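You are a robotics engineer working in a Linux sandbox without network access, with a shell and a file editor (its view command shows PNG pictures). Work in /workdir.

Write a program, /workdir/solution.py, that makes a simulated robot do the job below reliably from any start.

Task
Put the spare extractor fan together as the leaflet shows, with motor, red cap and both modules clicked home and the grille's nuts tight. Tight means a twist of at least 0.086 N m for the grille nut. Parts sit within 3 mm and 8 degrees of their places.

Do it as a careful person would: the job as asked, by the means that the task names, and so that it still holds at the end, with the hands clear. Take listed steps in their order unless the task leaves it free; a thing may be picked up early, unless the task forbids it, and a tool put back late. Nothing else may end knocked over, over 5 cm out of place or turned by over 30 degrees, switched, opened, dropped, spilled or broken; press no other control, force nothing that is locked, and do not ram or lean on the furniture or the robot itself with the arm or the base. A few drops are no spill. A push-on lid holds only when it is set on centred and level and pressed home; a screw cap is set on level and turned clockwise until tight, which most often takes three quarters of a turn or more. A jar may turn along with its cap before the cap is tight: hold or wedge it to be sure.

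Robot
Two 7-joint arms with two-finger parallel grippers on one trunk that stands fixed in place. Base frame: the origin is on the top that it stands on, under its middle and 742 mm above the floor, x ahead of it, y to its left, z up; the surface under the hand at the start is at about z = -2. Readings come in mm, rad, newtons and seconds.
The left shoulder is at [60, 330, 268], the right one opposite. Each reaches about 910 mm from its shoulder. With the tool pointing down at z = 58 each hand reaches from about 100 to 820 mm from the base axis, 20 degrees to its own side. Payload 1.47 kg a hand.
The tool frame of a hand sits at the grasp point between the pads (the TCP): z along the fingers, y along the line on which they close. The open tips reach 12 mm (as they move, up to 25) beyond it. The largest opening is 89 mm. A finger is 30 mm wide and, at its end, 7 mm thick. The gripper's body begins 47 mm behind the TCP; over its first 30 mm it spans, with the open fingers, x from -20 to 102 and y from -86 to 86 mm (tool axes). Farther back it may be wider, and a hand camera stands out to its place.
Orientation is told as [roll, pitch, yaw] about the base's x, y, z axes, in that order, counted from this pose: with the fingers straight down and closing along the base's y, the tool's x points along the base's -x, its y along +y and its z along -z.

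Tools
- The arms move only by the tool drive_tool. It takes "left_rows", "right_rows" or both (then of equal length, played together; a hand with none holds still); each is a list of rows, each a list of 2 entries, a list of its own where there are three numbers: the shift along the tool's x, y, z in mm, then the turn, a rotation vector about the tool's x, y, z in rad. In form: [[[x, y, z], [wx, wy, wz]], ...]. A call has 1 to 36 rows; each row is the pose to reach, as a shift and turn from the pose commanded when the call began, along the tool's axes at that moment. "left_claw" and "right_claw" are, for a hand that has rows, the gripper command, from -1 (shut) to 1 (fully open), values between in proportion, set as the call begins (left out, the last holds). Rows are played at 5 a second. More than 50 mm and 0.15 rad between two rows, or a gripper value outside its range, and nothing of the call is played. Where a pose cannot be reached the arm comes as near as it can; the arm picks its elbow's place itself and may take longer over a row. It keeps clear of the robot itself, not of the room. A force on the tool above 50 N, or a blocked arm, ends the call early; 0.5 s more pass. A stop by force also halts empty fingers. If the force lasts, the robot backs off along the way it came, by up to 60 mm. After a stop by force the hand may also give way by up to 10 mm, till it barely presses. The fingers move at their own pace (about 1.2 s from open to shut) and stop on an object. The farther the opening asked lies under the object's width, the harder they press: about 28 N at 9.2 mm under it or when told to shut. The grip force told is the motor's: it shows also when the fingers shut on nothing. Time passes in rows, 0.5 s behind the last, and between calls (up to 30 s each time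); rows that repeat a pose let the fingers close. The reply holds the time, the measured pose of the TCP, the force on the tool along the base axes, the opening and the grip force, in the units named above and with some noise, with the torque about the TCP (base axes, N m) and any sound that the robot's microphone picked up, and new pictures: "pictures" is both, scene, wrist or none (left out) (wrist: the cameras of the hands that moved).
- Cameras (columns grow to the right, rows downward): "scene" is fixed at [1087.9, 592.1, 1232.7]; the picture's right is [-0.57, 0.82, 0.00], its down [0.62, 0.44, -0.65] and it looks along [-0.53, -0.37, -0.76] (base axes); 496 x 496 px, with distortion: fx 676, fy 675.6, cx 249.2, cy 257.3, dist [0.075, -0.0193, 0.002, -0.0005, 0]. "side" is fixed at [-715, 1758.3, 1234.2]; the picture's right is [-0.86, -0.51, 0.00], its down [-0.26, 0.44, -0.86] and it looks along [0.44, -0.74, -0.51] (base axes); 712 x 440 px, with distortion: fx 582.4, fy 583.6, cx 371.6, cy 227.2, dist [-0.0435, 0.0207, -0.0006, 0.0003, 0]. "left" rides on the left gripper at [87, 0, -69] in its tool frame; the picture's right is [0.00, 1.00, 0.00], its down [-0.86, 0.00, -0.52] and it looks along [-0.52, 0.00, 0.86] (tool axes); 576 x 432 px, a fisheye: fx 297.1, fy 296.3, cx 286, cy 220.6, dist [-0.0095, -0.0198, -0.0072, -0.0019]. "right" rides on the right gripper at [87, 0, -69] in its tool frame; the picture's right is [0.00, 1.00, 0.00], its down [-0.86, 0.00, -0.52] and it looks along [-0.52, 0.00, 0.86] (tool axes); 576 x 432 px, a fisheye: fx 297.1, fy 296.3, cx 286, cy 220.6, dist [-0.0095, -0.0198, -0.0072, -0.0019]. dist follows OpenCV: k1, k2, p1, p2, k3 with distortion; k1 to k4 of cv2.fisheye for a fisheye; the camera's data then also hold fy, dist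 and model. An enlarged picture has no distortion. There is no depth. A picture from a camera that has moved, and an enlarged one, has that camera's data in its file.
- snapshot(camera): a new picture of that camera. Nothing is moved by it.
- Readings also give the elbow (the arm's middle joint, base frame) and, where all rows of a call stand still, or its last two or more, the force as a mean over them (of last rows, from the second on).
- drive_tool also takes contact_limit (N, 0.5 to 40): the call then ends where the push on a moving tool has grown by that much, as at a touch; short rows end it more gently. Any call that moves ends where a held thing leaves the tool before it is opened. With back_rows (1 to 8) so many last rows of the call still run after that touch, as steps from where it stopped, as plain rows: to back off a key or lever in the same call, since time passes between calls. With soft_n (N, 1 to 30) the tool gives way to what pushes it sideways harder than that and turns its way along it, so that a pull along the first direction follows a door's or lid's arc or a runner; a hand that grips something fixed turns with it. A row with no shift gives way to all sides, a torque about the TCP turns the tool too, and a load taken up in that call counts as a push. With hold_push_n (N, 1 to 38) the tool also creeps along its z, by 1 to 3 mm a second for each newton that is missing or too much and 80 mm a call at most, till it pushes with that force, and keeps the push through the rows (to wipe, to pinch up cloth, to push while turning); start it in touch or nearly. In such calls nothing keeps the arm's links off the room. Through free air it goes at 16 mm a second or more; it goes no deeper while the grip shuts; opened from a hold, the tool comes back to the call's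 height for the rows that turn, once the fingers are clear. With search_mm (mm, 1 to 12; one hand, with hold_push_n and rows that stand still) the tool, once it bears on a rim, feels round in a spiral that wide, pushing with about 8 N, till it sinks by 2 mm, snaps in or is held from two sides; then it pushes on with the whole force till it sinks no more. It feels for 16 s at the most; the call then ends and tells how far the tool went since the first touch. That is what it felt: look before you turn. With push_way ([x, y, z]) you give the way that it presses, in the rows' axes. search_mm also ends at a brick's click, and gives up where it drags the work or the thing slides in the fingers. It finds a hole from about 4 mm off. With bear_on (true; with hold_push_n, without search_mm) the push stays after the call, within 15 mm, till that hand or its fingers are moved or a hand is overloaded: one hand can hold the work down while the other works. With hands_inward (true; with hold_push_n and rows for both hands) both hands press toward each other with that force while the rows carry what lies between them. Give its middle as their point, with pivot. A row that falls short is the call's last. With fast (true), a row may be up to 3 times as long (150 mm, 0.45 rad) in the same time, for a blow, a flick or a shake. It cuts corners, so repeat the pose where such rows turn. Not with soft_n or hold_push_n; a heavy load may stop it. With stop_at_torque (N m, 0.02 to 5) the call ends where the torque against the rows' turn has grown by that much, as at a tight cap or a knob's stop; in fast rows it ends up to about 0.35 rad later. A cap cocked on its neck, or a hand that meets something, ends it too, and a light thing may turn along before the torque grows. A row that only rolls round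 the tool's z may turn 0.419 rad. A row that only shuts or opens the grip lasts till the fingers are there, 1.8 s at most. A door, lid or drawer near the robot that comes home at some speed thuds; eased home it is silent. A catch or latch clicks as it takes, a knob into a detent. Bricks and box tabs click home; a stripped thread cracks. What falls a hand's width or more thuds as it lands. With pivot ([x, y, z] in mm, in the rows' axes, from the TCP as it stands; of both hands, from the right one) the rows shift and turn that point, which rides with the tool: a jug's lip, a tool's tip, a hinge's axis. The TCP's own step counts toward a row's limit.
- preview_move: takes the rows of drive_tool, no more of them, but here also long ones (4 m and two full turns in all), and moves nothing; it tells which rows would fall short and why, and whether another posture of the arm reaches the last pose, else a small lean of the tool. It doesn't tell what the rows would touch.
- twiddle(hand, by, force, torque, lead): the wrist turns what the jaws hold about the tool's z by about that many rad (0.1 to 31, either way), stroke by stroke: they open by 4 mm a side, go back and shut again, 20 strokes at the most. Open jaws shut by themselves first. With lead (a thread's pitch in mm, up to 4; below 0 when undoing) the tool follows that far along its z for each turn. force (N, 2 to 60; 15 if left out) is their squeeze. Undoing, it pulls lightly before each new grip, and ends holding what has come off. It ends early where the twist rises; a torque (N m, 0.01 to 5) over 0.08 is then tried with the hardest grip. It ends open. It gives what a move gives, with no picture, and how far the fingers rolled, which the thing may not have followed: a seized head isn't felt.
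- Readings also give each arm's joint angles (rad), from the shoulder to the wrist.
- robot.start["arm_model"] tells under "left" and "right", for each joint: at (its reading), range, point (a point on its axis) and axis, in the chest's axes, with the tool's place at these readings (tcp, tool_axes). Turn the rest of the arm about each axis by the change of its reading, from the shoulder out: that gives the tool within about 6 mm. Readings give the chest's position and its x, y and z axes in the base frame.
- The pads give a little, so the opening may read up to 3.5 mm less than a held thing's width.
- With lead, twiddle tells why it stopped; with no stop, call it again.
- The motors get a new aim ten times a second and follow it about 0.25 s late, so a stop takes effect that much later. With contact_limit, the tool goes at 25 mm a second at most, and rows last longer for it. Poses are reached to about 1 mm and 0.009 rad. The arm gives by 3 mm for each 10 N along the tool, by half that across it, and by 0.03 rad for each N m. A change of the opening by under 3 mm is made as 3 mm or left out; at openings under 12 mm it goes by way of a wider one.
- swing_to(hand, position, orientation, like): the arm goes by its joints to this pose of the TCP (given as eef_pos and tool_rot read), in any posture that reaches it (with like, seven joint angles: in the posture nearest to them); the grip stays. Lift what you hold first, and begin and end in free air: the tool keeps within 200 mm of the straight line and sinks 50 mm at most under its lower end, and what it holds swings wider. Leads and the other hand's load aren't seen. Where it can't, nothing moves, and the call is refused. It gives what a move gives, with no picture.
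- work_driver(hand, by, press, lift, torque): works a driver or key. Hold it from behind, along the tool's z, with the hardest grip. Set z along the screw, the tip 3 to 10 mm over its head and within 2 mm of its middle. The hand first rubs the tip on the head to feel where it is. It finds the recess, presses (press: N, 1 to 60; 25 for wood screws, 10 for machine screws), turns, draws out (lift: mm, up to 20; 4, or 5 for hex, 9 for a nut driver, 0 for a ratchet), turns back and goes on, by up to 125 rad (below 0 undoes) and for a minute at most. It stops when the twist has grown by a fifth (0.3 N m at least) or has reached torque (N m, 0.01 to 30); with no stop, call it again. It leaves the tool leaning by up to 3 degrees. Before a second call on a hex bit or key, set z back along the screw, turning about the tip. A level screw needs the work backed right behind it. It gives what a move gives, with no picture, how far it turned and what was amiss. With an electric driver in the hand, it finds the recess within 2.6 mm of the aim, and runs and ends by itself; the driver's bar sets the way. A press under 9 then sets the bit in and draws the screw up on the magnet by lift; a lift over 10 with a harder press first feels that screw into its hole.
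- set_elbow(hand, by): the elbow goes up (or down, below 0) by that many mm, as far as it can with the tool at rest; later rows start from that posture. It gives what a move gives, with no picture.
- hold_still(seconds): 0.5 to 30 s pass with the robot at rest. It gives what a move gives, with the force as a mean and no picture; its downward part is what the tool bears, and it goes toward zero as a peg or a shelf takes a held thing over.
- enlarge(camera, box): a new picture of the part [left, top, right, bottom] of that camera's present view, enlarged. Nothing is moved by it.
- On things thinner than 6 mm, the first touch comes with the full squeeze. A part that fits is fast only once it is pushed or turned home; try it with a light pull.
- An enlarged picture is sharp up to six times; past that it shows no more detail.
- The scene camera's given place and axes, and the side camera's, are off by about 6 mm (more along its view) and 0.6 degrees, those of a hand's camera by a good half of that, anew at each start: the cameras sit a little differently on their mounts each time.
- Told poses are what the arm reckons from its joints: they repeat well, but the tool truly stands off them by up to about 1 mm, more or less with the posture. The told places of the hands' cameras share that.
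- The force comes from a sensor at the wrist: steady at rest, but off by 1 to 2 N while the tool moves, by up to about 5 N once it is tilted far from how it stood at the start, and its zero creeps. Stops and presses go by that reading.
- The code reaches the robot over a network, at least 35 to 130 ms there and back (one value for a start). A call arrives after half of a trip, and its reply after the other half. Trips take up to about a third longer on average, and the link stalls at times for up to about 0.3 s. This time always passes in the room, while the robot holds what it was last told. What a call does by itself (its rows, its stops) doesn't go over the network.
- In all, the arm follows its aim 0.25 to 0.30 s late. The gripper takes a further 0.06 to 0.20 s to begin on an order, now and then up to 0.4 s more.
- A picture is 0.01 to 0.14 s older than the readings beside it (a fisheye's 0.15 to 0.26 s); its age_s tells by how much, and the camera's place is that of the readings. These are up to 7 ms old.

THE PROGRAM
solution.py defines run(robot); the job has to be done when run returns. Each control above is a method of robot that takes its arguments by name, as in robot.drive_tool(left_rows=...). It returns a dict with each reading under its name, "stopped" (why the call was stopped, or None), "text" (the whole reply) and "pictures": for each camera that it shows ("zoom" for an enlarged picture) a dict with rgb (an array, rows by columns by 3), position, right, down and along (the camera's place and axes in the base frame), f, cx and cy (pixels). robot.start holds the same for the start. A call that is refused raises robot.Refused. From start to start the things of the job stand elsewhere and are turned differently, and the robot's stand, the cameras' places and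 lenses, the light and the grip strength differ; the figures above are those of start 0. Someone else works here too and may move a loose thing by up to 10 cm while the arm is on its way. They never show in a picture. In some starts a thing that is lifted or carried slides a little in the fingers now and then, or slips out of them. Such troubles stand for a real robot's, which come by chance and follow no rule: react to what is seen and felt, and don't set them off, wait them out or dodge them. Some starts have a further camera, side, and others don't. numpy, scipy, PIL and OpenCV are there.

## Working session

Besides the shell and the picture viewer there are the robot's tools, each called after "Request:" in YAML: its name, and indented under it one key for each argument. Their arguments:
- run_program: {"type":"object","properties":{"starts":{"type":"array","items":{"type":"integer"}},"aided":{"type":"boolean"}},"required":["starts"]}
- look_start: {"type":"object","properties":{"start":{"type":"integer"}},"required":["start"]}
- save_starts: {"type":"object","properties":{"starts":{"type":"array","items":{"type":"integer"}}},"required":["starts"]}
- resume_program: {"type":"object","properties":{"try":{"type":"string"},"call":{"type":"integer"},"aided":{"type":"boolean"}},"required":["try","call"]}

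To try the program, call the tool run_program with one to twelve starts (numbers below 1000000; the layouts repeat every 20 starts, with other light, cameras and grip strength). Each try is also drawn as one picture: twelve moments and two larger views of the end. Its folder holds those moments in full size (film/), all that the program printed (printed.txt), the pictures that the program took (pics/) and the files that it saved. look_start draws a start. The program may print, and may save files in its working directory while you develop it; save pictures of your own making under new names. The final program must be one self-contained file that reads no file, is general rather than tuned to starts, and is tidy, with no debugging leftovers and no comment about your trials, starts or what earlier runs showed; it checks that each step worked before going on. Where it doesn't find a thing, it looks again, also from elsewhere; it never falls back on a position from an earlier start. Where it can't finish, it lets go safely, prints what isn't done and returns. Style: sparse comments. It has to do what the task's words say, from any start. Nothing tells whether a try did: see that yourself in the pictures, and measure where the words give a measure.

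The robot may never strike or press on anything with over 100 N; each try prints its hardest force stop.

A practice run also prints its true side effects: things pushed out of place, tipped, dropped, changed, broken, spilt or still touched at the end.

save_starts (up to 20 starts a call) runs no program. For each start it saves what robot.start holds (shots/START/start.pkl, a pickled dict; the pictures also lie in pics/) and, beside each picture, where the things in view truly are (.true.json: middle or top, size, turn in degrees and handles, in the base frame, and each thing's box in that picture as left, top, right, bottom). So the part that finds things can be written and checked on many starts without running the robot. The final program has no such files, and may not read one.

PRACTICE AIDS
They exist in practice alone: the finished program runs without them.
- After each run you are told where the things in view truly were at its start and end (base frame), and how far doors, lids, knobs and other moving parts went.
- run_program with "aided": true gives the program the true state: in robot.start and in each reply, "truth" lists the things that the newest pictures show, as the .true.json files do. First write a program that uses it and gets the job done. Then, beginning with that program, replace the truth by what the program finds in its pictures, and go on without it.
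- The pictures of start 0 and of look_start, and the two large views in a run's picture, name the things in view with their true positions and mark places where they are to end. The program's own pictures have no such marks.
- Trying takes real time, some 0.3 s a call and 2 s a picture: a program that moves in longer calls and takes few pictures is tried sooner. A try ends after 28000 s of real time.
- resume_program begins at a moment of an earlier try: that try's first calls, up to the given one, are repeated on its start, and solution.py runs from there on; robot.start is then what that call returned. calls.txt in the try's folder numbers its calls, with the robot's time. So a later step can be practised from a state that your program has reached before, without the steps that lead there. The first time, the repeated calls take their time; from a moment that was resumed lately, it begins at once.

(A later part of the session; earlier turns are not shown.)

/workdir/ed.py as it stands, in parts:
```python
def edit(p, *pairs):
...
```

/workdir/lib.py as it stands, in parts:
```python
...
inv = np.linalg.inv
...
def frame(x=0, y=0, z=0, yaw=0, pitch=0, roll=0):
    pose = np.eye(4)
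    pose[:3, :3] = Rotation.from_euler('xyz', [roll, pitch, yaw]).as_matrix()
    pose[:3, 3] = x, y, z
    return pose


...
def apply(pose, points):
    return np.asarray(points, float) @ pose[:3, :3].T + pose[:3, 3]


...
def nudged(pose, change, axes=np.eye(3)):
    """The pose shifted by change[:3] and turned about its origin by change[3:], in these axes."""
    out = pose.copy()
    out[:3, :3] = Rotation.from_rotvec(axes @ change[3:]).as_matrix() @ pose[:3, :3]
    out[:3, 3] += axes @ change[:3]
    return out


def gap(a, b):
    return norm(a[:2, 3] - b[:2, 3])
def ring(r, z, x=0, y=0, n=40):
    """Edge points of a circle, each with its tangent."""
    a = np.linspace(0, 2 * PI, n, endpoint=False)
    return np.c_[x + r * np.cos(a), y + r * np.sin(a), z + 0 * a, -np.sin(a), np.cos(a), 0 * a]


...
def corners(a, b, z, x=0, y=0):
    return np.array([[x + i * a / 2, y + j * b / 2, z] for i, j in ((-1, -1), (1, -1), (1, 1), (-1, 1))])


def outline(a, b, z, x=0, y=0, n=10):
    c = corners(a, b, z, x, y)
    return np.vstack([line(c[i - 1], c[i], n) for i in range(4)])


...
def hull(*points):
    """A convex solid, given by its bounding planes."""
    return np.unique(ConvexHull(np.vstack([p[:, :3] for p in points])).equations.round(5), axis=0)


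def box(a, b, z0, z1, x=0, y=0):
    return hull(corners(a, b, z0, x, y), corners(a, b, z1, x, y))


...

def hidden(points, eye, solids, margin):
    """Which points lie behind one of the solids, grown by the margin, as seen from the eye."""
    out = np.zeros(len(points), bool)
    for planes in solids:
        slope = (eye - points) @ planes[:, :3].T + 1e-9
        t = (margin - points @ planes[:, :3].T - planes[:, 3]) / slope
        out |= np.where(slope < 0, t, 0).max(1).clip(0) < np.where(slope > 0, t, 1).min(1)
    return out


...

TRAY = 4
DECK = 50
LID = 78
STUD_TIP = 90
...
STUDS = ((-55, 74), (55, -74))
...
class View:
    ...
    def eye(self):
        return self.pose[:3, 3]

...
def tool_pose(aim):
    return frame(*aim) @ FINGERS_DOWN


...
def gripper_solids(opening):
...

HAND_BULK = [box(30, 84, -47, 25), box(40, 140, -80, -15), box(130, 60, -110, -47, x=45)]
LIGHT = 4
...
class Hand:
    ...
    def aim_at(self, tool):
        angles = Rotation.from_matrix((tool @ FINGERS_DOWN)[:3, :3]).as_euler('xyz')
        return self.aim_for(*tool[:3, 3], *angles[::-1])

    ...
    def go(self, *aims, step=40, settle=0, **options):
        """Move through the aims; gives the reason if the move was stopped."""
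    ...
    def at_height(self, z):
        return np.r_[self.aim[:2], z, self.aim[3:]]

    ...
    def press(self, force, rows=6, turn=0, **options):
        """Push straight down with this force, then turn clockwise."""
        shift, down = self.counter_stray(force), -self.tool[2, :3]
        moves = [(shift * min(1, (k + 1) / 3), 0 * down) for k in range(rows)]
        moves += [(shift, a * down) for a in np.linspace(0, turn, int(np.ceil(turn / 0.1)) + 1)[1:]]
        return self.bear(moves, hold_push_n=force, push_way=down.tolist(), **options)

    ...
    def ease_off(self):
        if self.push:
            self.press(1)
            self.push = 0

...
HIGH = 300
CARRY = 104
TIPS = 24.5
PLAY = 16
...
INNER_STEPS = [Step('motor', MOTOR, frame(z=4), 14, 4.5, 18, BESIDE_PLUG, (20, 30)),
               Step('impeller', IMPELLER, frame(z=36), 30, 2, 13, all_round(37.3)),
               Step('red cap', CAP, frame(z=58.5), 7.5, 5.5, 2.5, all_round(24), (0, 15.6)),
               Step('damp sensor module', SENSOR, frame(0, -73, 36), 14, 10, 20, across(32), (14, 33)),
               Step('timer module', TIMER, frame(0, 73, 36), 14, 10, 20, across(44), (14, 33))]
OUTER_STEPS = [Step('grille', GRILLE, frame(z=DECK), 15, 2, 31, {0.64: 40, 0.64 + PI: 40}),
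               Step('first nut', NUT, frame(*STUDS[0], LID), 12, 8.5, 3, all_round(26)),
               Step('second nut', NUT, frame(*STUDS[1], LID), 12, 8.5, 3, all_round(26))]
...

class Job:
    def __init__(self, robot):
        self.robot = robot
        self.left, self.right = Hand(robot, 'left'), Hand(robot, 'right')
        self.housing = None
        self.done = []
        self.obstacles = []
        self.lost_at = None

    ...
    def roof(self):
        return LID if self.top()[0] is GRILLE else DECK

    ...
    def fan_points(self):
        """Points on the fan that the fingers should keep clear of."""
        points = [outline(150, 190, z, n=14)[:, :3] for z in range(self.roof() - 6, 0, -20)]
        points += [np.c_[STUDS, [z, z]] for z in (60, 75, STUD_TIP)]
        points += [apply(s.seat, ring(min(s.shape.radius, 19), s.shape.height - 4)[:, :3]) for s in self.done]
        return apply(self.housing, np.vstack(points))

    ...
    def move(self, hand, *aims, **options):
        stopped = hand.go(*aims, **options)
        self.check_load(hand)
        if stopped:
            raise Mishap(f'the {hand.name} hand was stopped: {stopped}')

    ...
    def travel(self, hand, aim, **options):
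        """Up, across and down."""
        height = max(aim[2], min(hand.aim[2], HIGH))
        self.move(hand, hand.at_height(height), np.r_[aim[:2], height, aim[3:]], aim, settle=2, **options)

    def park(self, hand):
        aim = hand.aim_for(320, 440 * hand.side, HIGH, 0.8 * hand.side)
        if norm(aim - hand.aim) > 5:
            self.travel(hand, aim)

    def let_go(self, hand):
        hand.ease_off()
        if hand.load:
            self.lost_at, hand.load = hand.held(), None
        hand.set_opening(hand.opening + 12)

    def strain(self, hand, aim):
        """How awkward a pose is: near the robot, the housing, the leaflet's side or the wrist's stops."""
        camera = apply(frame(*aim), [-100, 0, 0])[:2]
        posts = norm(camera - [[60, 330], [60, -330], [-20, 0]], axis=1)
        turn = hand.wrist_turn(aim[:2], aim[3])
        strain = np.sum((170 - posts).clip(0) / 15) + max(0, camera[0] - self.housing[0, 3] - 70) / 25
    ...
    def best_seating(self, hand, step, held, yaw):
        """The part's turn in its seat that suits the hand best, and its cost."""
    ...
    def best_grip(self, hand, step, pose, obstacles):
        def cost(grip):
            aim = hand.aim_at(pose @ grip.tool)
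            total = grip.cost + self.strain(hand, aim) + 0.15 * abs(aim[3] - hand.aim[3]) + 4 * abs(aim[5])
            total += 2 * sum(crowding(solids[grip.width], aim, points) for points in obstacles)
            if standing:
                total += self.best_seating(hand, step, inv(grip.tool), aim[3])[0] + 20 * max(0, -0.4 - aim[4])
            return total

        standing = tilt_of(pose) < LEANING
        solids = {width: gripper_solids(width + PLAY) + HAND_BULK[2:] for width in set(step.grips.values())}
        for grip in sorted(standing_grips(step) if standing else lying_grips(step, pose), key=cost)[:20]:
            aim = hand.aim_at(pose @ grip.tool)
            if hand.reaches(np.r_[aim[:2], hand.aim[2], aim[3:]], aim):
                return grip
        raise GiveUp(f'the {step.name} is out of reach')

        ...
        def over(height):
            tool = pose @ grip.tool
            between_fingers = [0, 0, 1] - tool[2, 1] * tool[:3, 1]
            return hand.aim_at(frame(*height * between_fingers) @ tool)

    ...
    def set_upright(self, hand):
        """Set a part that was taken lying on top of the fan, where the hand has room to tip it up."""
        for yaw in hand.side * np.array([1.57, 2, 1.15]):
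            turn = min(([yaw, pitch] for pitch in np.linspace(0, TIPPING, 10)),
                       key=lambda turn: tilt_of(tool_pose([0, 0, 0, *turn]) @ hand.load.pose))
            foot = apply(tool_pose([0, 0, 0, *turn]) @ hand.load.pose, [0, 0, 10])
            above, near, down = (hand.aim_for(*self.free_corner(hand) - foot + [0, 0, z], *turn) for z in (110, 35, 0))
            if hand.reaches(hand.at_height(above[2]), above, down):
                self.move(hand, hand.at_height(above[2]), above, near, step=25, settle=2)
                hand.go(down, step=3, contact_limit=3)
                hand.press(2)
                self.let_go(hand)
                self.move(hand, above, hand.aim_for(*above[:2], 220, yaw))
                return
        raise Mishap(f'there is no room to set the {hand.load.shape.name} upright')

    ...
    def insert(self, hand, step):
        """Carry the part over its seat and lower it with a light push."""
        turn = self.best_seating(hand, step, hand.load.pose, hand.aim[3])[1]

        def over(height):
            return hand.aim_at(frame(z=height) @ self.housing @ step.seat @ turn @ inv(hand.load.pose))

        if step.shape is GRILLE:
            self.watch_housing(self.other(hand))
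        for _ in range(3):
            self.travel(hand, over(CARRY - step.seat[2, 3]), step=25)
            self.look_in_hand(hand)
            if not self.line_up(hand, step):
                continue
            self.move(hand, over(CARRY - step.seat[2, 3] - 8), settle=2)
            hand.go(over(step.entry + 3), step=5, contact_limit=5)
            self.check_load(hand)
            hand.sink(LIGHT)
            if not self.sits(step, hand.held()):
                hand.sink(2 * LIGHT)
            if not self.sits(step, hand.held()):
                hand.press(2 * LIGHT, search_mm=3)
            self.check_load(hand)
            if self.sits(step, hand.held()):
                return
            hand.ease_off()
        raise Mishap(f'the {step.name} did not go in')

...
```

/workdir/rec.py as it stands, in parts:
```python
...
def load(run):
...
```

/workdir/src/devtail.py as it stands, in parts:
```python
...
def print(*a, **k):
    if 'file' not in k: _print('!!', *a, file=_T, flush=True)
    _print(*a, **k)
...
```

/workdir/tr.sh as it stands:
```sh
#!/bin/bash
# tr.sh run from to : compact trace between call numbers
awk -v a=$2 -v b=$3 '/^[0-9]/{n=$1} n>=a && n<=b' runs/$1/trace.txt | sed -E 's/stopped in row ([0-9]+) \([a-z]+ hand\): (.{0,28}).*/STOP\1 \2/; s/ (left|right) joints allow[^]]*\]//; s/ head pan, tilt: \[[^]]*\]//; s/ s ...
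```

```bash
cd /workdir && cat rec.py sm.py d9.py d10.py ed.py; cat src/x5.py
```

```text
"""dev: load recorded runs"""
import pickle, glob, json, os, numpy as np
from PIL import Image
def load(run):
    st, log = pickle.load(open(run + '/log.pkl', 'rb'))
    files = sorted(f for f in glob.glob(run + '/pics/*.png') if not os.path.basename(f).startswith('000'))
    for c in st['pictures']:
        f = f'{run}/pics/000_{c}.png'
        if os.path.exists(f): st['pictures'][c]['rgb'] = np.array(Image.open(f).convert('RGB'))
    k = 0
    for name, kw, r in log:
        for c, p in r['pictures'].items():
            if k < len(files):
                p['file'] = files[k]; p['rgb'] = np.array(Image.open(files[k]).convert('RGB'))
            k += 1
    return st, log
"""sm.py run... : one compact line per stage"""
import sys,re
for run in sys.argv[1:]:
    print('#####',run); out=[]; zs=None; last=None; stage=''; nst=0
    for l in open(f'runs/{run}/trace.txt'):
        l=l.rstrip()
        if l.startswith('=='):
            w=l.split(); stage=w[1]
            if stage in('fit','recover','find_housing','set_upright'): out.append(f'\n[{last}] '*(stage!='recover')+(w[3] if stage=='fit' else stage)+':'); zs=None
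            else: out.append('|')
        elif l.startswith('!!'): out.append('\n'+l)
        elif l.startswith('    fit'):
            w=l.split(); out.append(w[2][0 if w[2]!='locate_housing' else 7]+w[-1].lstrip('0')+(f'(f{w[1]} t{w[-4]})' if w[2]=='inspect' else ''))
        elif l.startswith('  # best_grip'): out.append('G['+','.join(str(round(float(v))) for v in l.split()[-3:])+']')
        elif l.startswith('  # calibrate'): out.append(l[14:])
        elif l.startswith('  # sits'):
            x,y,h=map(float,l.split(' rel ')[1].split()[:3])
            if stage=='insert' and zs is None: zs=z-h; out.append(f'h={h}')
            elif stage!='insert' and 'True' in l: out.append('SITS')
        elif re.match(r'\d+ [LR] ',l):
            last=l.split()[0]; z=float(l.split('>')[1].split()[2]); F=l.split(' F ')[1].split()
            m=re.search(r'hold_push_n=(\S+)',l); snd=re.search(r'heard: (\S+)',l); st=re.search(r'stopped in row (\d+) \(\w+ hand\): (.{0,34})',l)
            if m and m[1]!='1' and (m[1]!='4' or float(F[2])>2.4) and stage!='screw_tight' and stage:
                out.append(f"p{m[1]}{'s' if 'search' in l else ''}:"+(f'{z-zs:.1f}' if zs is not None else '')+f'/{float(F[2]):.0f}N')
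            if m and 'rows=2 ' in l: out.append(F[4])
            if snd: out.append(snd[1].upper()+f'({pf:.0f}N z{z})')
            pf=float(F[2])
            if st and 'torque grew' in st[2]: out.append(f'T@{last}r{st[1]}={F[4]}')
            elif st and not('changed' in st[2] and stage in('','find_housing','click_home')): out.append(f'STOP@{last}({st[2][4:]})')
        elif not re.match(r'\d+ ',l) and not l.startswith('  #'): out.append('\n'+l)
    print(' '.join(out))
"""collect inspections with truth -> /tmp/C.pkl"""
from d1 import *
TN={'motor':'fan motor','impeller':'fan impeller','red cap':'impeller cap','timer module':'timer module','damp sensor module':'damp sensor module','grille':'fan grille','nut':'grille nut'}
C=[]
for run in sys.argv[1:]:
    st,log=rec.load('runs/'+run); seen=[]
    for i,(who,name,p0,p,sh,vs) in enumerate(pickle.load(open(f'runs/{run}/fits.pkl','rb'))):
        if who!='inspect': continue
        V=[View(list(log[n-1][2]['pictures'].values())[0],pose,bl) for n,pose,bl in vs]
        T=[t for n,_,_ in vs for t in log[n-1][2].get('truth',[]) if t['name']==TN[name]]
        m=SH[name].middle(p0); t=min(T,key=lambda t:norm(m-t['centre'])) if T else None
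        if t and norm(m[:2]-t['centre'][:2])>45+SH[name].size/3: t=None
        key=(name,tuple(t['centre']) if t else tuple((m/20).round()))
        if key in seen: continue
        seen.append(key); C.append(dict(run=run[-2:],i=i,name=name,p0=p0,p=p,sh=sh,V=V,t=t))
pickle.dump(C,open('/tmp/C.pkl','wb'))
for name in TN:
    S=SH[name]; print(name)
    print('  true:',*[f"{k}:{len(c['V'])}v g{norm(S.middle(c['p0'])-c['t']['centre']):.0f} e{norm(S.middle(c['p'])-c['t']['centre']):.0f} t{c['t']['tilt']}/{np.degrees(tilt_of(c['p'])):.0f} {c['sh']:.2f} |" for k,c in enumerate(C) if c['name']==name and c['t']])
    print('  false:',*sorted([f"{c['sh']:.2f}" for c in C if c['name']==name and not c['t']])[::-1][:8])
from d1 import *
C=pickle.load(open('/tmp/C.pkl','rb')); L=[];lab=[]
for k in map(int,sys.argv[2:]):
    c=C[k]; S=SH[c['name']]
    for v in c['V'][:2]:
        m=np.array(c['t']['centre']) if c['t'] else S.middle(c['p']); u,w=v.project(m)[0]; h=int(S.size*1.5*v.pixels_per_mm(m))
        L.append(cv2.resize(cv2.getRectSubPix(draw(S,v,c['p']),(2*h,2*h),(float(np.clip(u,0,575)),float(np.clip(w,0,575)))),(220,220),interpolation=cv2.INTER_AREA)); lab.append(str(k))
mont(L,'v/m.png',int(sys.argv[1]),1,lab)
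def edit(p, *pairs):
    s = open(p).read()
    for a, b in zip(pairs[::2], pairs[1::2]):
        if isinstance(a, tuple):
            assert s.count(a[0]) == 1, (s.count(a[0]), a[0])
            i = s.index(a[0]); k = s.index(a[1], i + 1); s = s[:i] + b + s[k:]
        else:
            assert s.count(a) == 1, (s.count(a), a)
            s = s.replace(a, b)
    open(p, 'w').write(s)


def _run(robot):
    job = Job(robot)
    rng = np.random.default_rng(int(abs(robot.start['left_eef_pos'][0]) * 10))
    dropped, insert = set(), job.insert

    def drop_first(hand, step):
        if step in dropped:
            return insert(hand, step)
        dropped.add(step)
        turn = job.best_seating(hand, step, hand.load.pose, hand.aim[3])[1]
        end = hand.aim_at(frame(z=CARRY - step.seat[2, 3]) @ job.housing @ step.seat @ turn @ inv(hand.load.pose))
        up = hand.at_height(end[2]); f = rng.uniform(0, 1)
        job.move(hand, up, up + f * (end - up), step=25)
        hand.go(hand.aim + 20 * np.r_[(end - up)[:3], 0, 0, 0] / norm((end - up)[:3]), step=26, opening=hand.opening + 8, settle=6)
        job.lost_at, hand.load = hand.held(), None
        raise Mishap(f'TEST drop at {f:.1f}')

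    job.insert = drop_first
    job.tightens = lambda hand: True
    screw = job.screw_tight
    for hand in (job.right, job.left):
        job.persist('calibration', job.calibrate, hand)
    global FREE_STROKES
    FREE_STROKES = 1
    for step in STEPS:
        hand = job.left if step in INNER_STEPS else job.right
        try:
            job.persist(step.name, job.fit, hand, step)
        except GiveUp as e:
            if 'get tight' in str(e):
                job.done.append(step)
            else:
                print('GIVEUP', e)
            job.recover(hand); job.lost_at = None; job.obstacles = []
_p2 = print
def print(*a, **k):
    if str(a[0]).startswith('Trying'): _print('!!', *a, file=_T, flush=True)
    else: _p2(*a, **k)
```

```bash
cd /workdir && cat > /tmp/e.py <<'EOF'
from ed import edit
edit('src/a_geom.py', ('def hidden(', '    return out\n\n\n' if 0 else '        out |= np.where'), '''def crossing(points, ways, planes, margin):
    """How far along their ways the points enter and leave a solid that is grown by the margin."""
    slope = ways @ planes[:, :3].T + 1e-9
    t = (margin - points @ planes[:, :3].T - planes[:, 3]) / slope
    return np.where(slope < 0, t, -np.inf).max(1), np.where(slope > 0, t, np.inf).min(1)


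def hidden(points, eye, solids, margin):
    """Which points lie behind one of the solids, as seen from the eye."""
    out = np.zeros(len(points), bool)
    for planes in solids:
        enter, leave = crossing(points, eye - points, planes, margin)
''',
'        out |= np.where(slope < 0, t, 0).max(1).clip(0) < np.where(slope > 0, t, 1).min(1)\n',
'        out |= enter.clip(min=0) < leave.clip(max=1)\n')
edit('src/b_models.py', 'TRAY = 4\n', 'TRAY = 4\nTRAY_RIM = 12\n')
edit('src/f_job.py',
'CARRY = 104\n', 'CLEARANCE = 12\n',
'class Job:', '''def headroom(solids, aim, points):
    """How far the solids of the hand can go down from this aim and still keep clear of the points."""
    back = inv(tool_pose(aim))
    spans = [crossing(apply(back, points), back[:3, 2], planes, CLEARANCE) for planes in solids]
    return min(enter[enter < leave].min(initial=np.inf) for enter, leave in spans)


class Job:''',
('        """Points on the fan that the fingers', '        points += [np.c_[STUDS'),
'''        """Points on the fan that the hands should keep clear of."""
        walls = np.vstack([outline(150, 190, 0, n=14)[:, :3], corners(150, 190, 0), ring(48, 0)[:, :3]])
        points = [walls + [0, 0, z] for z in range(self.roof() - 6, 0, -20)]
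''',
'    def park(self, hand):', '''    def carry(self, hand, step, goal):
        """Carry the part just clear of the fan and of the other loose parts, so that it cannot fall far."""
        batch = INNER_STEPS if step in INNER_STEPS else OUTER_STEPS
        floor = max([TRAY_RIM] + [TRAY + later.shape.height for later in batch[batch.index(step) + 1:]])
        part = np.vstack([apply(hand.load.pose, ring(step.shape.radius, z)[:, :3]) for z in (0, step.shape.height)])
        solids, fan = [hull(part), CAMERA, *gripper_solids(hand.opening)], self.fan_points() + [0, 0, 6]

        def least_height(aim):
            over_floor = apply(tool_pose(aim), part)[:, 2].min() - hand.table - floor
            return aim[2] - min(over_floor - CLEARANCE, headroom(solids, aim, fan))

        path = np.array([hand.aim, *hand.path([goal], 15, 0.11)])
        least = [least_height(aim) for aim in path]
        path[:, 2] = [max(hand.aim[2] + 16, *least[:k + 2]) for k in range(len(path))]
        self.move(hand, *path, np.r_[goal[:2], max(goal[2], least[-1]), goal[3:]], step=16, settle=2)

    def park(self, hand):''',
'gripper_solids(width + PLAY) + HAND_BULK[2:]', '[CAMERA, *gripper_solids(width + PLAY)]',
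'            self.travel(hand, over(CARRY - step.seat[2, 3]), step=25)\n',
'            self.carry(hand, step, over(clear + 4))\n',
'            self.move(hand, over(CARRY - step.seat[2, 3] - 8), settle=2)\n',
'            self.move(hand, over(clear - 4), step=16, settle=2)\n',
'''        turn = self.best_seating(hand, step, hand.load.pose, hand.aim[3])[1]
''', '''        turn = self.best_seating(hand, step, hand.load.pose, hand.aim[3])[1]
        clear = max(step.entry, (DECK if step in INNER_STEPS else STUD_TIP) - step.seat[2, 3]) + CLEARANCE
''',
('''        try:
            hand.ease_off()
            if hand.load:''', '        self.let_go(hand)\n        hand.go(hand.at_height(max'),
'''        hand.ease_off()
        if hand.load:
            try:
                self.travel(hand, hand.aim_at(frame(z=100) @ hand.load.origin @ inv(hand.load.pose)), step=25)
            except (Mishap, self.robot.Refused) as trouble:
                print(f'While taking a part back: {trouble}.')
        if hand.load:
            hand.go(hand.at_height(hand.table + TIPS), step=4, contact_limit=3)
            hand.press(2)
''')
edit('src/e_hand.py', 'HAND_BULK = [box(30, 84, -47, 25), box(40, 140, -80, -15), box(130, 60, -110, -47, x=45)]',
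 'CAMERA = box(130, 60, -110, -47, x=45)\nHAND_BULK = [box(30, 84, -47, 25), box(40, 140, -80, -15), CAMERA]')
edit('rec.py', "files = sorted(f for f in glob.glob(run + '/pics/*.png') if not os.path.basename(f).startswith('000'))",
 "files = sorted((f for f in glob.glob(run + '/pics/*.png') if not os.path.basename(f).startswith('000')), key=lambda f: int(os.path.basename(f).split('_')[0]))")
EOF
PYTHONPATH=. python3 /tmp/e.py && ./build.sh src/devtail.py && grep -n CARRY lib.py; ls runs | tail -14; ls runs/021_start8/pics | wc -l; ls runs/021_start8/pics | tail -4; grep -c . runs/021_start8/calls.txt; cat d1.py; nproc
```

```text
019_start26
019_start27
019_start31
019_start33
020_start1
020_start3
020_start6
020_start8
021_start1
021_start3
021_start6
021_start8
022_start1
022_start8
1044
995_zoom.json
995_zoom.png
998_zoom.json
998_zoom.png
1747
"""collect all recorded fits with their views"""
import sys,pickle,glob,lib
from c1 import *
SH={s.name:s for s in vars(lib).values() if isinstance(s,Shape)}
def fits_of(run):
    st,log=rec.load(run); out=[]
    for i,(who,name,p0,p,sh,vs) in enumerate(pickle.load(open(run+'/fits.pkl','rb'))):
        n,pose,bl=vs[-1]
        v=View(list(log[n-1][2]['pictures'].values())[0],pose,bl)
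        out.append(dict(i=i,who=who,name=name,p0=p0,p=p,sh=sh,n=n,v=v,tool=bl[0][1],run=run[5:]))
    return out
if __name__=='__main__':
    A=[f for r in sorted(glob.glob('runs/019_start*')) for f in fits_of(r) if f['who'] in('look_in_hand','measure_part','find_part')]
    pickle.dump(A,open('/tmp/A.pkl','wb'))
    L=[f for f in A if f['name']=='red cap' and f['who']=='look_in_hand' and f['p'][2,3]>50][:3]+[f for f in A if f['name']=='nut' and f['who']=='look_in_hand' and f['p'][2,3]>50][::4][:3]
    mont([draw(SH[f['name']],f['v'],f['p'])[100:440,120:460] for f in L],'v/m.png',3,1.3,[f['run'] for f in L])
2
```

Request:
run_program:
  starts: [10,13,15,17]

```text
start 10: the program ran to its end; ended at 760 s after 460 calls; force stops 0; side effects: none; picture: runs/023_start10/film.png
truly, at the start (base frame, mm): spare fan housing middle [356.0, 33.0, 40.0], turned -97.0 degrees; fan impeller middle [437.0, 357.0, 10.0], turned -91.0 degrees; fan grille middle [395.0, -229.0, 21.0], turned -91.0 degrees; fan motor middle [314.0, 243.0, 30.0], turned -91.0 degrees; impeller cap middle [317.0, 313.0, 7.0], turned -91.0 degrees; timer module middle [318.0, 383.0, 16.0], turned -91.0 degrees; damp sensor module middle [436.0, 241.0, 16.0], turned -91.0 degrees; grille nut middle [272.0, -178.0, 7.0], turned -91.0 degrees; grille nut middle [271.0, -278.0, 7.0], turned -91.0 degrees; fan parts tray middle [377.0, 307.0, 1.0], turned -91.0 degrees; fan cover tray middle [350.0, -229.0, 1.0], turned -91.0 degrees; fan leaflet middle [625.0, 32.0, 128.0], turned -93.0 degrees
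truly, at the end (base frame, mm): spare fan housing middle [353.0, 33.0, 40.0], turned -100.0 degrees; fan impeller middle [353.0, 34.0, 42.0], turned -87.0 degrees; fan grille middle [353.0, 33.0, 67.0], turned -100.0 degrees; fan motor middle [351.0, 33.0, 30.0], turned -100.0 degrees; impeller cap middle [353.0, 33.0, 62.0], turned -101.0 degrees; timer module middle [366.0, 105.0, 49.0], turned -100.0 degrees; damp sensor module middle [340.0, -39.0, 49.0], turned -100.0 degrees; grille nut middle [312.0, 115.0, 81.0], turned -113.0 degrees; grille nut middle [394.0, -50.0, 81.0], turned -67.0 degrees; fan parts tray middle [377.0, 307.0, 1.0], turned -91.0 degrees; fan cover tray middle [350.0, -229.0, 1.0], turned -91.0 degrees
Trying the impeller again: the impeller is not where it was.
The fan is put together.
wall 1367 cpu 16

start 13: the program ran to its end; ended at 779 s after 456 calls; force stops 0; side effects: none; picture: runs/023_start13/film.png
truly, at the start (base frame, mm): spare fan housing middle [322.0, -41.0, 37.0], turned -89.0 degrees; fan impeller middle [371.0, 290.0, 7.0], turned -86.0 degrees; fan grille middle [402.0, -314.0, 18.0], turned -81.0 degrees; fan motor middle [258.0, 165.0, 27.0], turned -86.0 degrees; impeller cap middle [255.0, 235.0, 4.0], turned -86.0 degrees; timer module middle [250.0, 305.0, 13.0], turned -86.0 degrees; damp sensor module middle [380.0, 175.0, 13.0], turned -86.0 degrees; grille nut middle [272.0, -284.0, 4.0], turned -81.0 degrees; grille nut middle [288.0, -382.0, 4.0], turned -81.0 degrees; fan cover tray middle [357.0, -321.0, -2.0], turned -81.0 degrees; fan leaflet middle [602.0, -28.0, 125.0], turned -82.0 degrees; fan parts tray middle [315.0, 235.0, -2.0], turned -86.0 degrees
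truly, at the end (base frame, mm): spare fan housing middle [324.0, -43.0, 37.0], turned -90.0 degrees; fan impeller middle [324.0, -42.0, 39.0], turned -77.0 degrees; fan grille middle [324.0, -42.0, 64.0], turned -89.0 degrees; fan motor middle [321.0, -43.0, 27.0], turned -90.0 degrees; impeller cap middle [324.0, -43.0, 59.0], turned -85.0 degrees; timer module middle [323.0, 30.0, 45.0], turned -90.0 degrees; damp sensor module middle [324.0, -115.0, 46.0], turned -90.0 degrees; grille nut middle [268.0, 31.0, 78.0], turned -29.0 degrees; grille nut middle [379.0, -116.0, 78.0], turned -62.0 degrees; fan cover tray middle [357.0, -321.0, -2.0], turned -81.0 degrees; fan parts tray middle [315.0, 235.0, -2.0], turned -86.0 degrees
The fan is put together.
wall 1407 cpu 14

start 15: the program ran to its end; ended at 787 s after 504 calls; force stops 0; side effects: none; picture: runs/023_start15/film.png
truly, at the start (base frame, mm): spare fan housing middle [334.0, 27.0, 38.0], turned -81.0 degrees; fan impeller middle [365.0, 387.0, 8.0], turned -79.0 degrees; fan grille middle [412.0, -234.0, 19.0], turned -84.0 degrees; fan motor middle [268.0, 249.0, 28.0], turned -79.0 degrees; impeller cap middle [256.0, 318.0, 4.0], turned -79.0 degrees; timer module middle [242.0, 387.0, 14.0], turned -79.0 degrees; damp sensor module middle [388.0, 273.0, 14.0], turned -79.0 degrees; grille nut middle [285.0, -196.0, 5.0], turned -84.0 degrees; grille nut middle [295.0, -295.0, 5.0], turned -84.0 degrees; fan parts tray middle [316.0, 325.0, -1.0], turned -79.0 degrees; fan cover tray middle [367.0, -238.0, -1.0], turned -84.0 degrees; fan leaflet middle [608.0, 67.0, 125.0], turned -84.0 degrees
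truly, at the end (base frame, mm): spare fan housing middle [336.0, 22.0, 38.0], turned -83.0 degrees; fan impeller middle [336.0, 23.0, 40.0], turned -70.0 degrees; fan grille middle [337.0, 22.0, 65.0], turned -83.0 degrees; fan motor middle [334.0, 22.0, 28.0], turned -82.0 degrees; impeller cap middle [336.0, 22.0, 59.0], turned -86.0 degrees; timer module middle [327.0, 94.0, 47.0], turned -82.0 degrees; damp sensor module middle [345.0, -50.0, 46.0], turned -82.0 degrees; grille nut middle [272.0, 88.0, 79.0], turned -87.0 degrees; grille nut middle [400.0, -44.0, 79.0], turned -90.0 degrees; fan parts tray middle [316.0, 325.0, -1.0], turned -79.0 degrees; fan cover tray middle [367.0, -238.0, -1.0], turned -84.0 degrees
The fan is put together.
wall 1423 cpu 20

start 17: the program ran to its end; ended at 773 s after 481 calls; force stops 0; side effects: none; picture: runs/023_start17/film.png
truly, at the start (base frame, mm): spare fan housing middle [315.0, -25.0, 39.0], turned -103.0 degrees; fan impeller middle [395.0, 293.0, 9.0], turned -88.0 degrees; fan grille middle [335.0, -292.0, 20.0], turned -82.0 degrees; fan motor middle [276.0, 174.0, 29.0], turned -88.0 degrees; impeller cap middle [276.0, 244.0, 6.0], turned -88.0 degrees; timer module middle [274.0, 314.0, 15.0], turned -88.0 degrees; damp sensor module middle [398.0, 177.0, 15.0], turned -88.0 degrees; grille nut middle [207.0, -259.0, 6.0], turned -82.0 degrees; grille nut middle [220.0, -358.0, 6.0], turned -82.0 degrees; fan cover tray middle [291.0, -298.0, 0.0], turned -82.0 degrees; fan leaflet middle [586.0, -43.0, 127.0], turned -94.0 degrees; fan parts tray middle [336.0, 240.0, 0.0], turned -88.0 degrees
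truly, at the end (base frame, mm): spare fan housing middle [313.0, -21.0, 39.0], turned -107.0 degrees; fan impeller middle [314.0, -20.0, 41.0], turned -95.0 degrees; fan grille middle [314.0, -20.0, 66.0], turned -107.0 degrees; fan motor middle [311.0, -20.0, 29.0], turned -107.0 degrees; impeller cap middle [313.0, -21.0, 61.0], turned -90.0 degrees; timer module middle [335.0, 49.0, 47.0], turned -108.0 degrees; damp sensor module middle [292.0, -91.0, 48.0], turned -107.0 degrees; grille nut middle [283.0, 66.0, 80.0], turned -4.0 degrees; grille nut middle [344.0, -108.0, 80.0], turned -4.0 degrees; fan cover tray middle [291.0, -298.0, 0.0], turned -82.0 degrees; fan parts tray middle [336.0, 240.0, 0.0], turned -88.0 degrees
Trying the red cap again: the red cap is not where it was.
The fan is put together.
wall 1410 cpu 19
```

```bash
cd /workdir && python3 sm.py 023_start10 023_start13 023_start15 023_start17 | cut -c1-260
```

```text
##### 023_start10

[1] find_housing: f1.00 c1.00 c1.00 c.94 p4:/4N c.99 right mount 0.9 1.4 1.7 -0.1 -0.1 0.1 housing 356.7 32.6 -4.9 0.0 0.0 -7.0 c.99 c1.00 c.94 p4:/4N c1.00 left mount 0.1 0.1 -1.7 0.1 -0.0 -0.1 housing 355.4 34.1 -4.5 0.0 0.0 -6.6 
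[30] motor: p.97 | G[0,0,22] m.97 m.97 m.96 m.96 l.98 | l.98 h.91 h=1.7 p15:1.3/13N | p4:14.2/4N p15:13.0/14N SNAP(4N z54.2) 
[64] impeller: p.86 | G[0,0,42] m.89 m.90 m.05 m.05 
!! Trying the impeller again: the impeller is not where it was. recover: 
[76] impeller: p.88 | G[0,0,41] m.88 m.88 m.88 m.88 l.96 | l.88 h.95 p4:/3N h=26.3 p8:6.7/-0N p8:0.2/5N 
[102] red: p.93 | G[0,0,30] m.94 m.94 m1.00 m1.00 l.97 | l.91 h1.00 p4:/3N h=1.3 p15:1.1/15N | p4:13.5/4N p15:13.2/15N SNAP(20N z93.1) 
[136] damp: p.98 | G[0,0,-1] m1.00 m1.00 m1.00 m1.00 l.95 | l.83 l.83 l.83 l.70 l.83 h.98 p4:/3N h=9.1 p15:4.7/13N | p4:18.4/3N p15:18.0/14N SNAP(15N z89.4) 
[171] timer: p.98 | G[0,0,89] m1.00 m1.00 m1.00 m1.00 l1.00 | l.99 h1.00 p4:/3N h=13.4 p8:9.7/7N p15:5.7/14N | p4:17.6/4N p15:17.3/15N SNAP(27N z89.3) 
[209] grille: p.96 | G[0,0,-144] m.95 m.95 m.97 m.96 l.96 | h.99 l.95 l.96 p4:/3N h=-0.2 
[237] first: p.94 | G[0,0,0] m.96 m.96 m.96 m.95 l.93 | l.95 h.98 p4:/4N h=5.7 p4:5.7/3N | m.92 m.92 T@339r17=-0.06 0.19 0.22 0.25 
[346] second: p.99 | G[0,0,-60] m.98 m.98 m.99 m.99 l.98 | l.94 h.94 p4:/3N h=10.5 p8:5.9/6N p4:5.6/4N | m.96 m.96 T@448r17=-0.1 0.17 0.2 0.23 
!! The fan is put together. recover: recover: 
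!! wall 1367 cpu 16
##### 023_start13

[1] find_housing: f1.00 c1.00 c.99 c.86 p4:/3N c.95 right mount 1.1 1.9 6.2 0.3 0.0 -0.0 housing 323.0 -41.0 -7.0 0.0 0.0 1.4 c1.00 c1.00 c.97 p4:/4N c.97 left mount 0.6 -0.8 -0.6 -0.0 -0.0 -0.0 housing 322.6 -41.7 -6.9 0.0 0.0 1.3 
[30] motor: p.88 | G[0,0,4] m.99 m.99 m.99 m.99 l.96 | l.95 h1.00 p4:/3N h=1.6 p15:1.4/13N | p4:13.7/4N p15:13.5/14N SNAP(20N z51.6) 
[68] impeller: p.85 | G[0,0,17] m.91 m.91 m.90 m.91 l.93 | l.93 h.94 h=0.4 
[94] red: p.90 | G[0,0,30] m.99 m.99 m1.00 m1.00 l.99 | l.99 h1.00 p4:/3N h=5.9 p8:1.1/9N p15:1.0/15N | p4:13.0/3N p15:12.8/14N SNAP(25N z90.5) 
[132] damp: p1.00 | G[0,0,4] m1.00 m1.00 m1.00 m1.00 l1.00 | l.93 h1.00 p4:/4N h=9.4 p15:4.5/13N | p4:17.8/3N p15:17.4/14N SNAP(16N z87.3) 
[165] timer: p.93 | G[0,-12,94] m1.00 m1.00 m1.00 m1.00 l.91 | l.85 l.82 l.78 h1.00 p4:/3N h=9.9 p15:5.0/13N | p4:16.6/3N p15:16.1/15N SNAP(20N z86.6) 
[201] grille: p.88 | G[0,0,-134] m.84 m.84 m.92 m.92 l.92 | h1.00 l.86 l.86 l.86 l.98 p4:/3N h=0.1 
[230] first: p.79 | G[0,0,-60] m.93 m.93 m.96 m.96 l.94 | l.92 h.97 p4:/4N h=5.9 p4:5.6/3N | m.87 m.87 T@332r17=-0.07 0.15 0.21 0.23 
[339] second: p.89 | G[0,0,-60] m.95 m.95 m.97 m.97 l.94 | l.92 h.93 p4:/3N h=11.2 p8:6.5/6N p4:6.2/5N | m.91 m.91 T@441r16=-0.08 0.1 0.12 0.12 0.17 0.24 0.25 
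!! The fan is put together. recover: recover: 
!! wall 1407 cpu 14
##### 023_start15

[1] find_housing: f.56 f.46 f.36 f.36 f.16 f1.00 c1.00 c1.00 c1.00 p4:/4N c1.00 right mount 2.5 -0.2 -4.0 0.2 0.2 -0.0 housing 334.4 25.6 -6.9 0.0 0.0 8.5 c.99 c1.00 c.93 p4:/4N c1.00 left mount 2.2 3.7 -3.1 -0.2 -0.1 0.4 housing 333.8 26.7 -7.7 0.0 0.0 8.5 
[39] motor: p.28 p.98 | G[0,0,34] m.99 m.99 m.95 m.96 l.99 | l.95 h.91 p4:/3N h=1.2 p15:1.1/13N | p4:13.9/4N p15:13.7/15N SNAP(22N z51.0) 
[78] impeller: p.83 | G[0,0,54] m.91 m.91 m.93 m.92 l.89 | l.86 l.84 l.85 h.95 h=0.4 
[104] red: p1.00 | G[0,7,60] m.97 m.96 m.99 m1.00 l1.00 | l.92 h1.00 p4:/3N h=6.3 p8:1.1/5N p8:1.2/8N p15:1.0/15N | p4:13.2/4N p15:13.0/14N SNAP(16N z90.9) 
[138] damp: p1.00 | G[0,0,11] m1.00 m1.00 m1.00 m1.00 l.95 | l.87 h.99 p4:/3N h=10.6 p8:9.9/7N p15:5.6/14N | p4:20.5/3N p15:20.2/14N SNAP(24N z87.6) 
[178] timer: p1.00 | G[0,0,101] m1.00 m1.00 m1.00 m1.00 l.91 | l.99 h1.00 p4:/4N h=12.8 p8:6.7/4N p8:5.3/6N p15:4.0/14N | p4:17.5/3N p15:16.8/15N SNAP(16N z87.9) 
[220] grille: p.91 | G[0,0,-138] m.87 m.87 m.93 m.92 l.96 | h1.00 l.93 l.98 p4:/3N h=-0.1 
[248] first: p.44 p.85 | G[0,0,0] m.88 m.89 m.96 m.96 l.83 l.85 l.77 l.62 l.38 | l.85 l.84 l.86 h.99 p4:/3N h=6.4 p4:6.1/5N | m.92 m.91 T@351r18=-0.1 0.11 0.19 0.12 0.17 0.13 0.18 
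[361] second: p.43 p.27 p.22 p.61 p.13 p.86 | G[0,0,-30] m.89 m.91 m.97 m.97 l.99 | l.96 h.93 p4:/4N h=6.8 p4:6.5/4N | m.95 m.95 T@491r16=-0.09 0.11 0.2 0.21 0.3 
!! The fan is put together. recover: recover: 
!! wall 1423 cpu 20
##### 023_start17

[1] find_housing: f1.00 c1.00 c1.00 c.94 p4:/4N c1.00 right mount 1.4 1.4 -0.3 0.2 0.1 -0.3 housing 314.3 -24.7 -5.7 0.0 0.0 -12.5 c1.00 c1.00 c1.00 p4:/4N c1.00 left mount -0.8 -3.8 -3.0 -0.0 -0.0 0.0 housing 316.0 -24.3 -5.4 0.0 0.0 -12.7 
[30] motor: p.92 | G[0,0,2] m.98 m.98 m.98 m.98 l.99 | l.96 h1.00 p4:/3N h=1.6 p15:1.5/13N | p4:13.5/4N p15:13.2/15N SNAP(18N z53.4) 
[67] impeller: p.83 | G[0,0,15] m.91 m.91 m.88 m.88 l.92 | l.93 h.85 p4:/3N h=0.3 
[93] red: p.93 | G[0,0,30] m.99 m.99 m.00 m.00 
!! Trying the red cap again: the red cap is not where it was. recover: 
[105] red: p.95 | G[0,0,0] m.98 m.98 m1.00 m1.00 l.93 | l.84 l.84 l.84 h1.00 p4:/3N h=1.2 p15:0.1/14N SNAP(3N z80.0) 
[130] damp: p1.00 | G[0,0,2] m1.00 m1.00 m1.00 m1.00 l1.00 | l.82 l.66 l.80 l.68 l.80 l.77 l.38 l.51 l.66 l.26 h.99 p4:/4N h=9.9 p15:5.2/12N | p4:19.0/4N p15:18.5/14N SNAP(29N z88.2) 
[171] timer: p.99 | G[0,0,92] m1.00 m1.00 m.99 m.99 l1.00 | l.91 h1.00 p4:/3N h=13.8 p8:13.8/7N p8s:6.2/7N STOP@193(ank and bears again, or is hel) p15:5.0/14N | p4:19.4/3N p15:18.4/15N SNAP(22N z88.0) 
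[209] grille: p.96 | G[0,0,-135] m.89 m.88 m.93 m.93 l.92 | h1.00 l.90 l.99 p4:/3N h=-0.5 
[237] first: p.74 p.16 p.35 p.16 p.20 i.74(f79 t1) | G[0,-17,-90] m.85 m.85 m.91 m.91 l.95 | l.95 h.98 p4:/4N h=6.3 | m.89 m.89 T@352r18=-0.12 0.1 0.19 0.17 0.08 0.13 0.15 
[362] second: p.38 p.18 p.16 p.20 p.75 | G[0,-21,-120] m.98 m.98 m.92 m.92 l.88 | l.95 h.96 p4:/3N h=10.7 p8:5.8/9N p4:5.8/3N | m.90 m.90 T@468r17=-0.11 0.08 0.17 0.17 0.16 
!! The fan is put together. recover: recover: 
!! wall 1410 cpu 19
```

View /workdir/runs/023_start15/film.png

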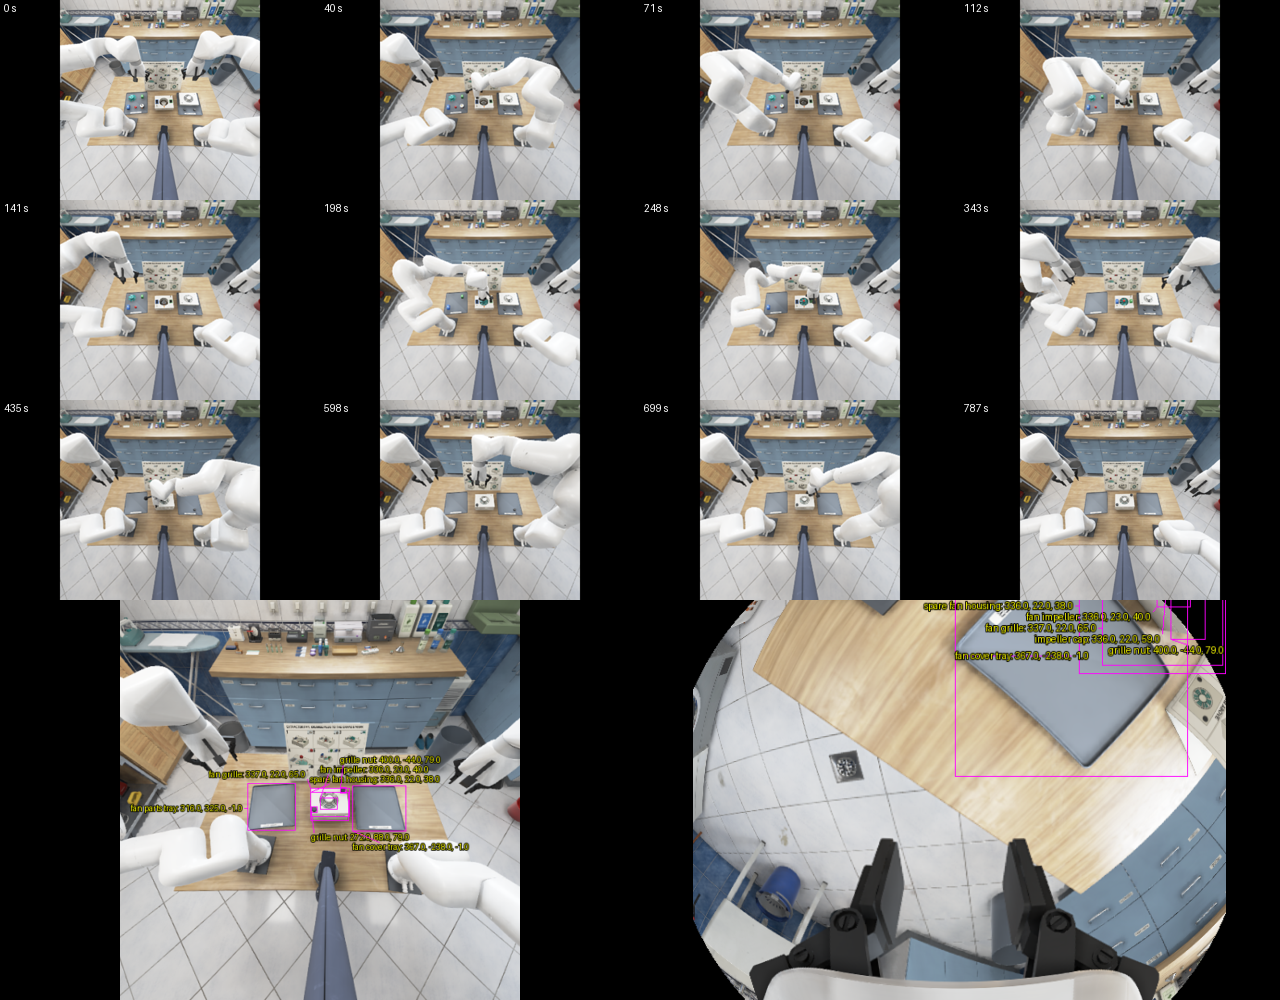

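```bash
cd /workdir && for r in 023_start10 023_start13 023_start15 023_start17; do echo $r; awk '/== insert left timer/{f=1} f&&/== click/{exit} f' runs/$r/trace.txt | grep -E "sits|look_in_hand timer module -|# look|locate|contact_limit" | cut -c1-170 | awk '!s[$0]++'; done
```

```text
023_start10
  # look_in_hand timer module -0.3 -0.1 -45.7 1.1 0.1 -89.7
    fit 57 locate_housing housing 355.0 33.6 -4.6 0.1 0.0 -7.1 1.00
190 L  rows=1 contact_limit=5 > 364.6 107.3 94.2 | -0.003 0.021 1.442 F -0.3 0.5 0.2 Tz 0.01 w 44.1 g 27.9 t 301.8
  # sits timer module False rel 0.4 -0.1 13.4 -0.0 -0.0 -0.0
  # sits timer module True rel 0.4 0.0 9.7 -0.2 -0.2 -0.0
023_start13
  # look_in_hand timer module -4.7 -0.4 -45.7 -11.4 0.3 -89.8
    fit 50 locate_housing housing 323.3 -43.0 -6.9 -0.0 0.0 1.2 1.00
184 L  rows=1 contact_limit=5 > 321.3 25.4 92.2 | -0.007 -0.197 1.586 F -0.3 -0.2 -0.4 Tz -0.01 w 43.9 g 28.3 t 298.5
  # sits timer module True rel 0.1 0.2 9.9 -0.0 -0.1 0.0
023_start15
  # look_in_hand timer module 0.1 0.5 -44.8 0.2 -0.4 -90.6
    fit 56 locate_housing housing 334.9 25.8 -6.9 -0.0 -0.1 8.1 1.00
203 L  rows=2 contact_limit=5 > 325.1 97.9 91.0 | 0.013 0.003 1.723 F 0.3 -0.3 -0.4 Tz 0.01 w 44.0 g 28.0 t 306.4
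  # sits timer module False rel 0.1 -0.1 12.8 -0.0 0.1 -0.1
  # sits timer module True rel -0.9 0.6 5.3 -0.0 0.3 -0.1
023_start17
  # look_in_hand timer module 0.9 0.0 -43.9 0.7 0.0 -90.1
    fit 64 locate_housing housing 316.1 -23.5 -5.7 0.0 0.0 -12.8 1.00
190 L  rows=1 contact_limit=5 > 332.2 47.0 91.1 | 0.002 0.017 1.349 F -0.3 0.0 -0.2 Tz -0.01 w 44.2 g 27.8 t 288.8
  # sits timer module False rel 1.0 -1.0 13.8 -0.5 0.0 0.0
  # sits timer module False rel 1.0 -1.0 13.8 -0.4 -0.1 0.1
  # sits timer module True rel -2.0 3.0 6.3 0.2 -1.5 0.0
```

```bash
cd /workdir && ./tr.sh 023_start17 178 200 190; ./tr.sh 023_start15 200 209 170
```

```text
178 L r18 claw=1.0 > 273.6 314.5 193.5 | -0.004 -0.004 1.606 F -0.12 -0.06 -0.25 w 89.0
    fit 58 measure_part timer module 273.9 313.9 -1.0 0.4 0.0 1.7 1.00
    fit 59 measure_part timer module 273.8 314.0 -1.0 0.5 0.1 1.7 1.00
180 L r6 > 273.5 313.9 69.0 | 0.0 0.0 1.6 F 0.07 -0.01 -0.22 w 89.0
    fit 60 measure_part timer module 274.0 314.1 -1.3 0.1 0.0 1.7 0.99
    fit 61 measure_part timer module 274.0 314.2 -1.3 0.3 0.1 1.7 0.99
182 L r4 claw=0.35 > 273.7 313.9 61.6 | 0.0 0.0 1.6 F -0.16 0.01 0.12 w 60.2
183 L r4 cl=6 > 273.9 313.7 42.6 | 0.002 0.0 1.6 F -0.1 -0.2 0.0 w 60.2
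184 L r1 claw=-0.28 > 274.0 313.7 42.7 | 0.0 0.0 1.6 F -0.21 -0.09 0.28 w 44.2 g 27.8
    fit 62 look_in_hand timer module 274.1 314.6 -1.4 0.6 0.1 1.7 1.00
  # look_in_hand timer module 0.9 -0.1 -44.1 0.6 0.1 -90.0
== insert left timer module
186 L r27 > 331.3 45.8 105.3 | 0.0 0.017 1.349 F -0.27 -0.17 -0.23 w 44.2 g 27.8
    fit 63 look_in_hand timer module 331.3 46.0 61.4 -0.2 0.0 -12.8 0.91
  # look_in_hand timer module 0.9 0.0 -43.9 0.7 0.0 -90.1
    fit 64 locate_housing housing 316.1 -23.5 -5.7 0.0 0.0 -12.8 1.00
189 L r3 > 331.8 47.2 96.2 | 0.0 0.017 1.349 F -0.27 -0.16 -0.18 w 44.2 g 28.1
190 L r1 cl=5 > 332.2 47.0 91.1 | 0.002 0.017 1.349 F -0.3 0.0 -0.2 w 44.2 g 27.8
191 L r6 push=4 > 333.0 46.4 88.1 | 0.0 0.021 1.349 F -1.12 -0.07 2.68 w 44.2 g 28.1
  # sits timer module False rel 1.0 -1.0 13.8 -0.5 0.0 0.0
192 L r6 push=8 > 332.9 46.4 88.1 | -0.002 0.019 1.351 F 0.11 0.59 7.41 w 44.2 g 27.9
  # sits timer module False rel 1.0 -1.0 13.8 -0.4 -0.1 0.1
193 L r6 push=8 search_mm=3 > 329.7 50.7 80.5 | -0.026 0.009 1.349 F -0.62 0.08 6.74 w 44.2 g 27.7 the left tool went since the first touch: [-3.0, 4.1, -8.0] STOP6 it sank and bears again, 
  # sits timer module True rel -2.0 3.0 6.3 0.2 -1.5 0.0
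194 L r6 push=15 > 330.0 50.6 79.3 | -0.033 0.012 1.349 F -1.45 1.75 14.35 w 44.2 g 27.9
195 L r6 push=1 > 329.9 50.8 79.3 | -0.028 0.009 1.351 F -0.54 -0.2 1.25 Tz 0.04 w 44.2 g 28.0
196 L r1 claw=0.26 > 329.9 50.7 79.3 | -0.028 0.009 1.351 F -0.47 -0.07 0.23 w 56.0
== click_home left timer module
197 L r5 > 332.8 47.1 103.7 | 0.002 -0.004 1.351 F -0.5 0.13 -0.22 w 56.0
198 L r1 claw=-0.69 > 332.7 47.1 103.6 | 0.002 -0.004 1.351 F -0.47 0.11 -0.18 w 14.4
199 L r6 push=4 > 332.2 47.2 93.8 | 0.002 -0.004 1.351 F -0.51 0.04 0.21 w 14.1
200 L r6 push=4 > 332.5 46.9 93.7 | 0.002 -0.004 1.351 F -1.58 1.19 3.49 w 14.1
202 L r3 > 325.1 97.9 96.0 | 0.003 0.003 1.721 F 0.5 -0.23 -0.75 w 44.0 g 27.9
203 L r2 cl=5 > 325.1 97.9 91.0 | 0.013 0.003 1.723 F 0.3 -0.3 -0.4 w 44.0 g 28.0
204 L r6 push=4 > 325.6 98.1 86.7 | 0.009 0.004 1.722 F -0.02 0.95 2.4 Tz 0.04 w 44.0 g 28.1
205 L r6 push=4 > 325.5 98.2 86.7 | 0.009 0.004 1.722 F -0.3 1.17 3.51 Tz 0.04 w 44.0 g 27.6
  # sits timer module False rel 0.1 -0.1 12.8 -0.0 0.1 -0.1
206 L r6 push=8 > 324.7 98.6 80.6 | 0.012 0.004 1.721 F 0.05 0.49 3.7 w 44.0 g 27.9
207 L r6 push=8 > 324.6 98.7 79.2 | 0.012 0.004 1.721 F -0.38 1.16 6.36 Tz 0.03 w 44.0 g 27.8
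  # sits timer module True rel -0.9 0.6 5.3 -0.0 0.3 -0.1
  # sits timer module True rel -0.9 0.6 5.3 -0.0 0.3 -0.1
208 L r6 push=15 > 324.6 99.0 77.9 | 0.009 0.011 1.722 F 0.84 -0.38 13.56 w 44.0 g 27.8
209 L r6 push=1 > 325.0 98.5 77.9 | 0.012 0.002 1.721 F -0.72 1.57 0.92 Tz -0.05 w 44.0 g 27.4
```

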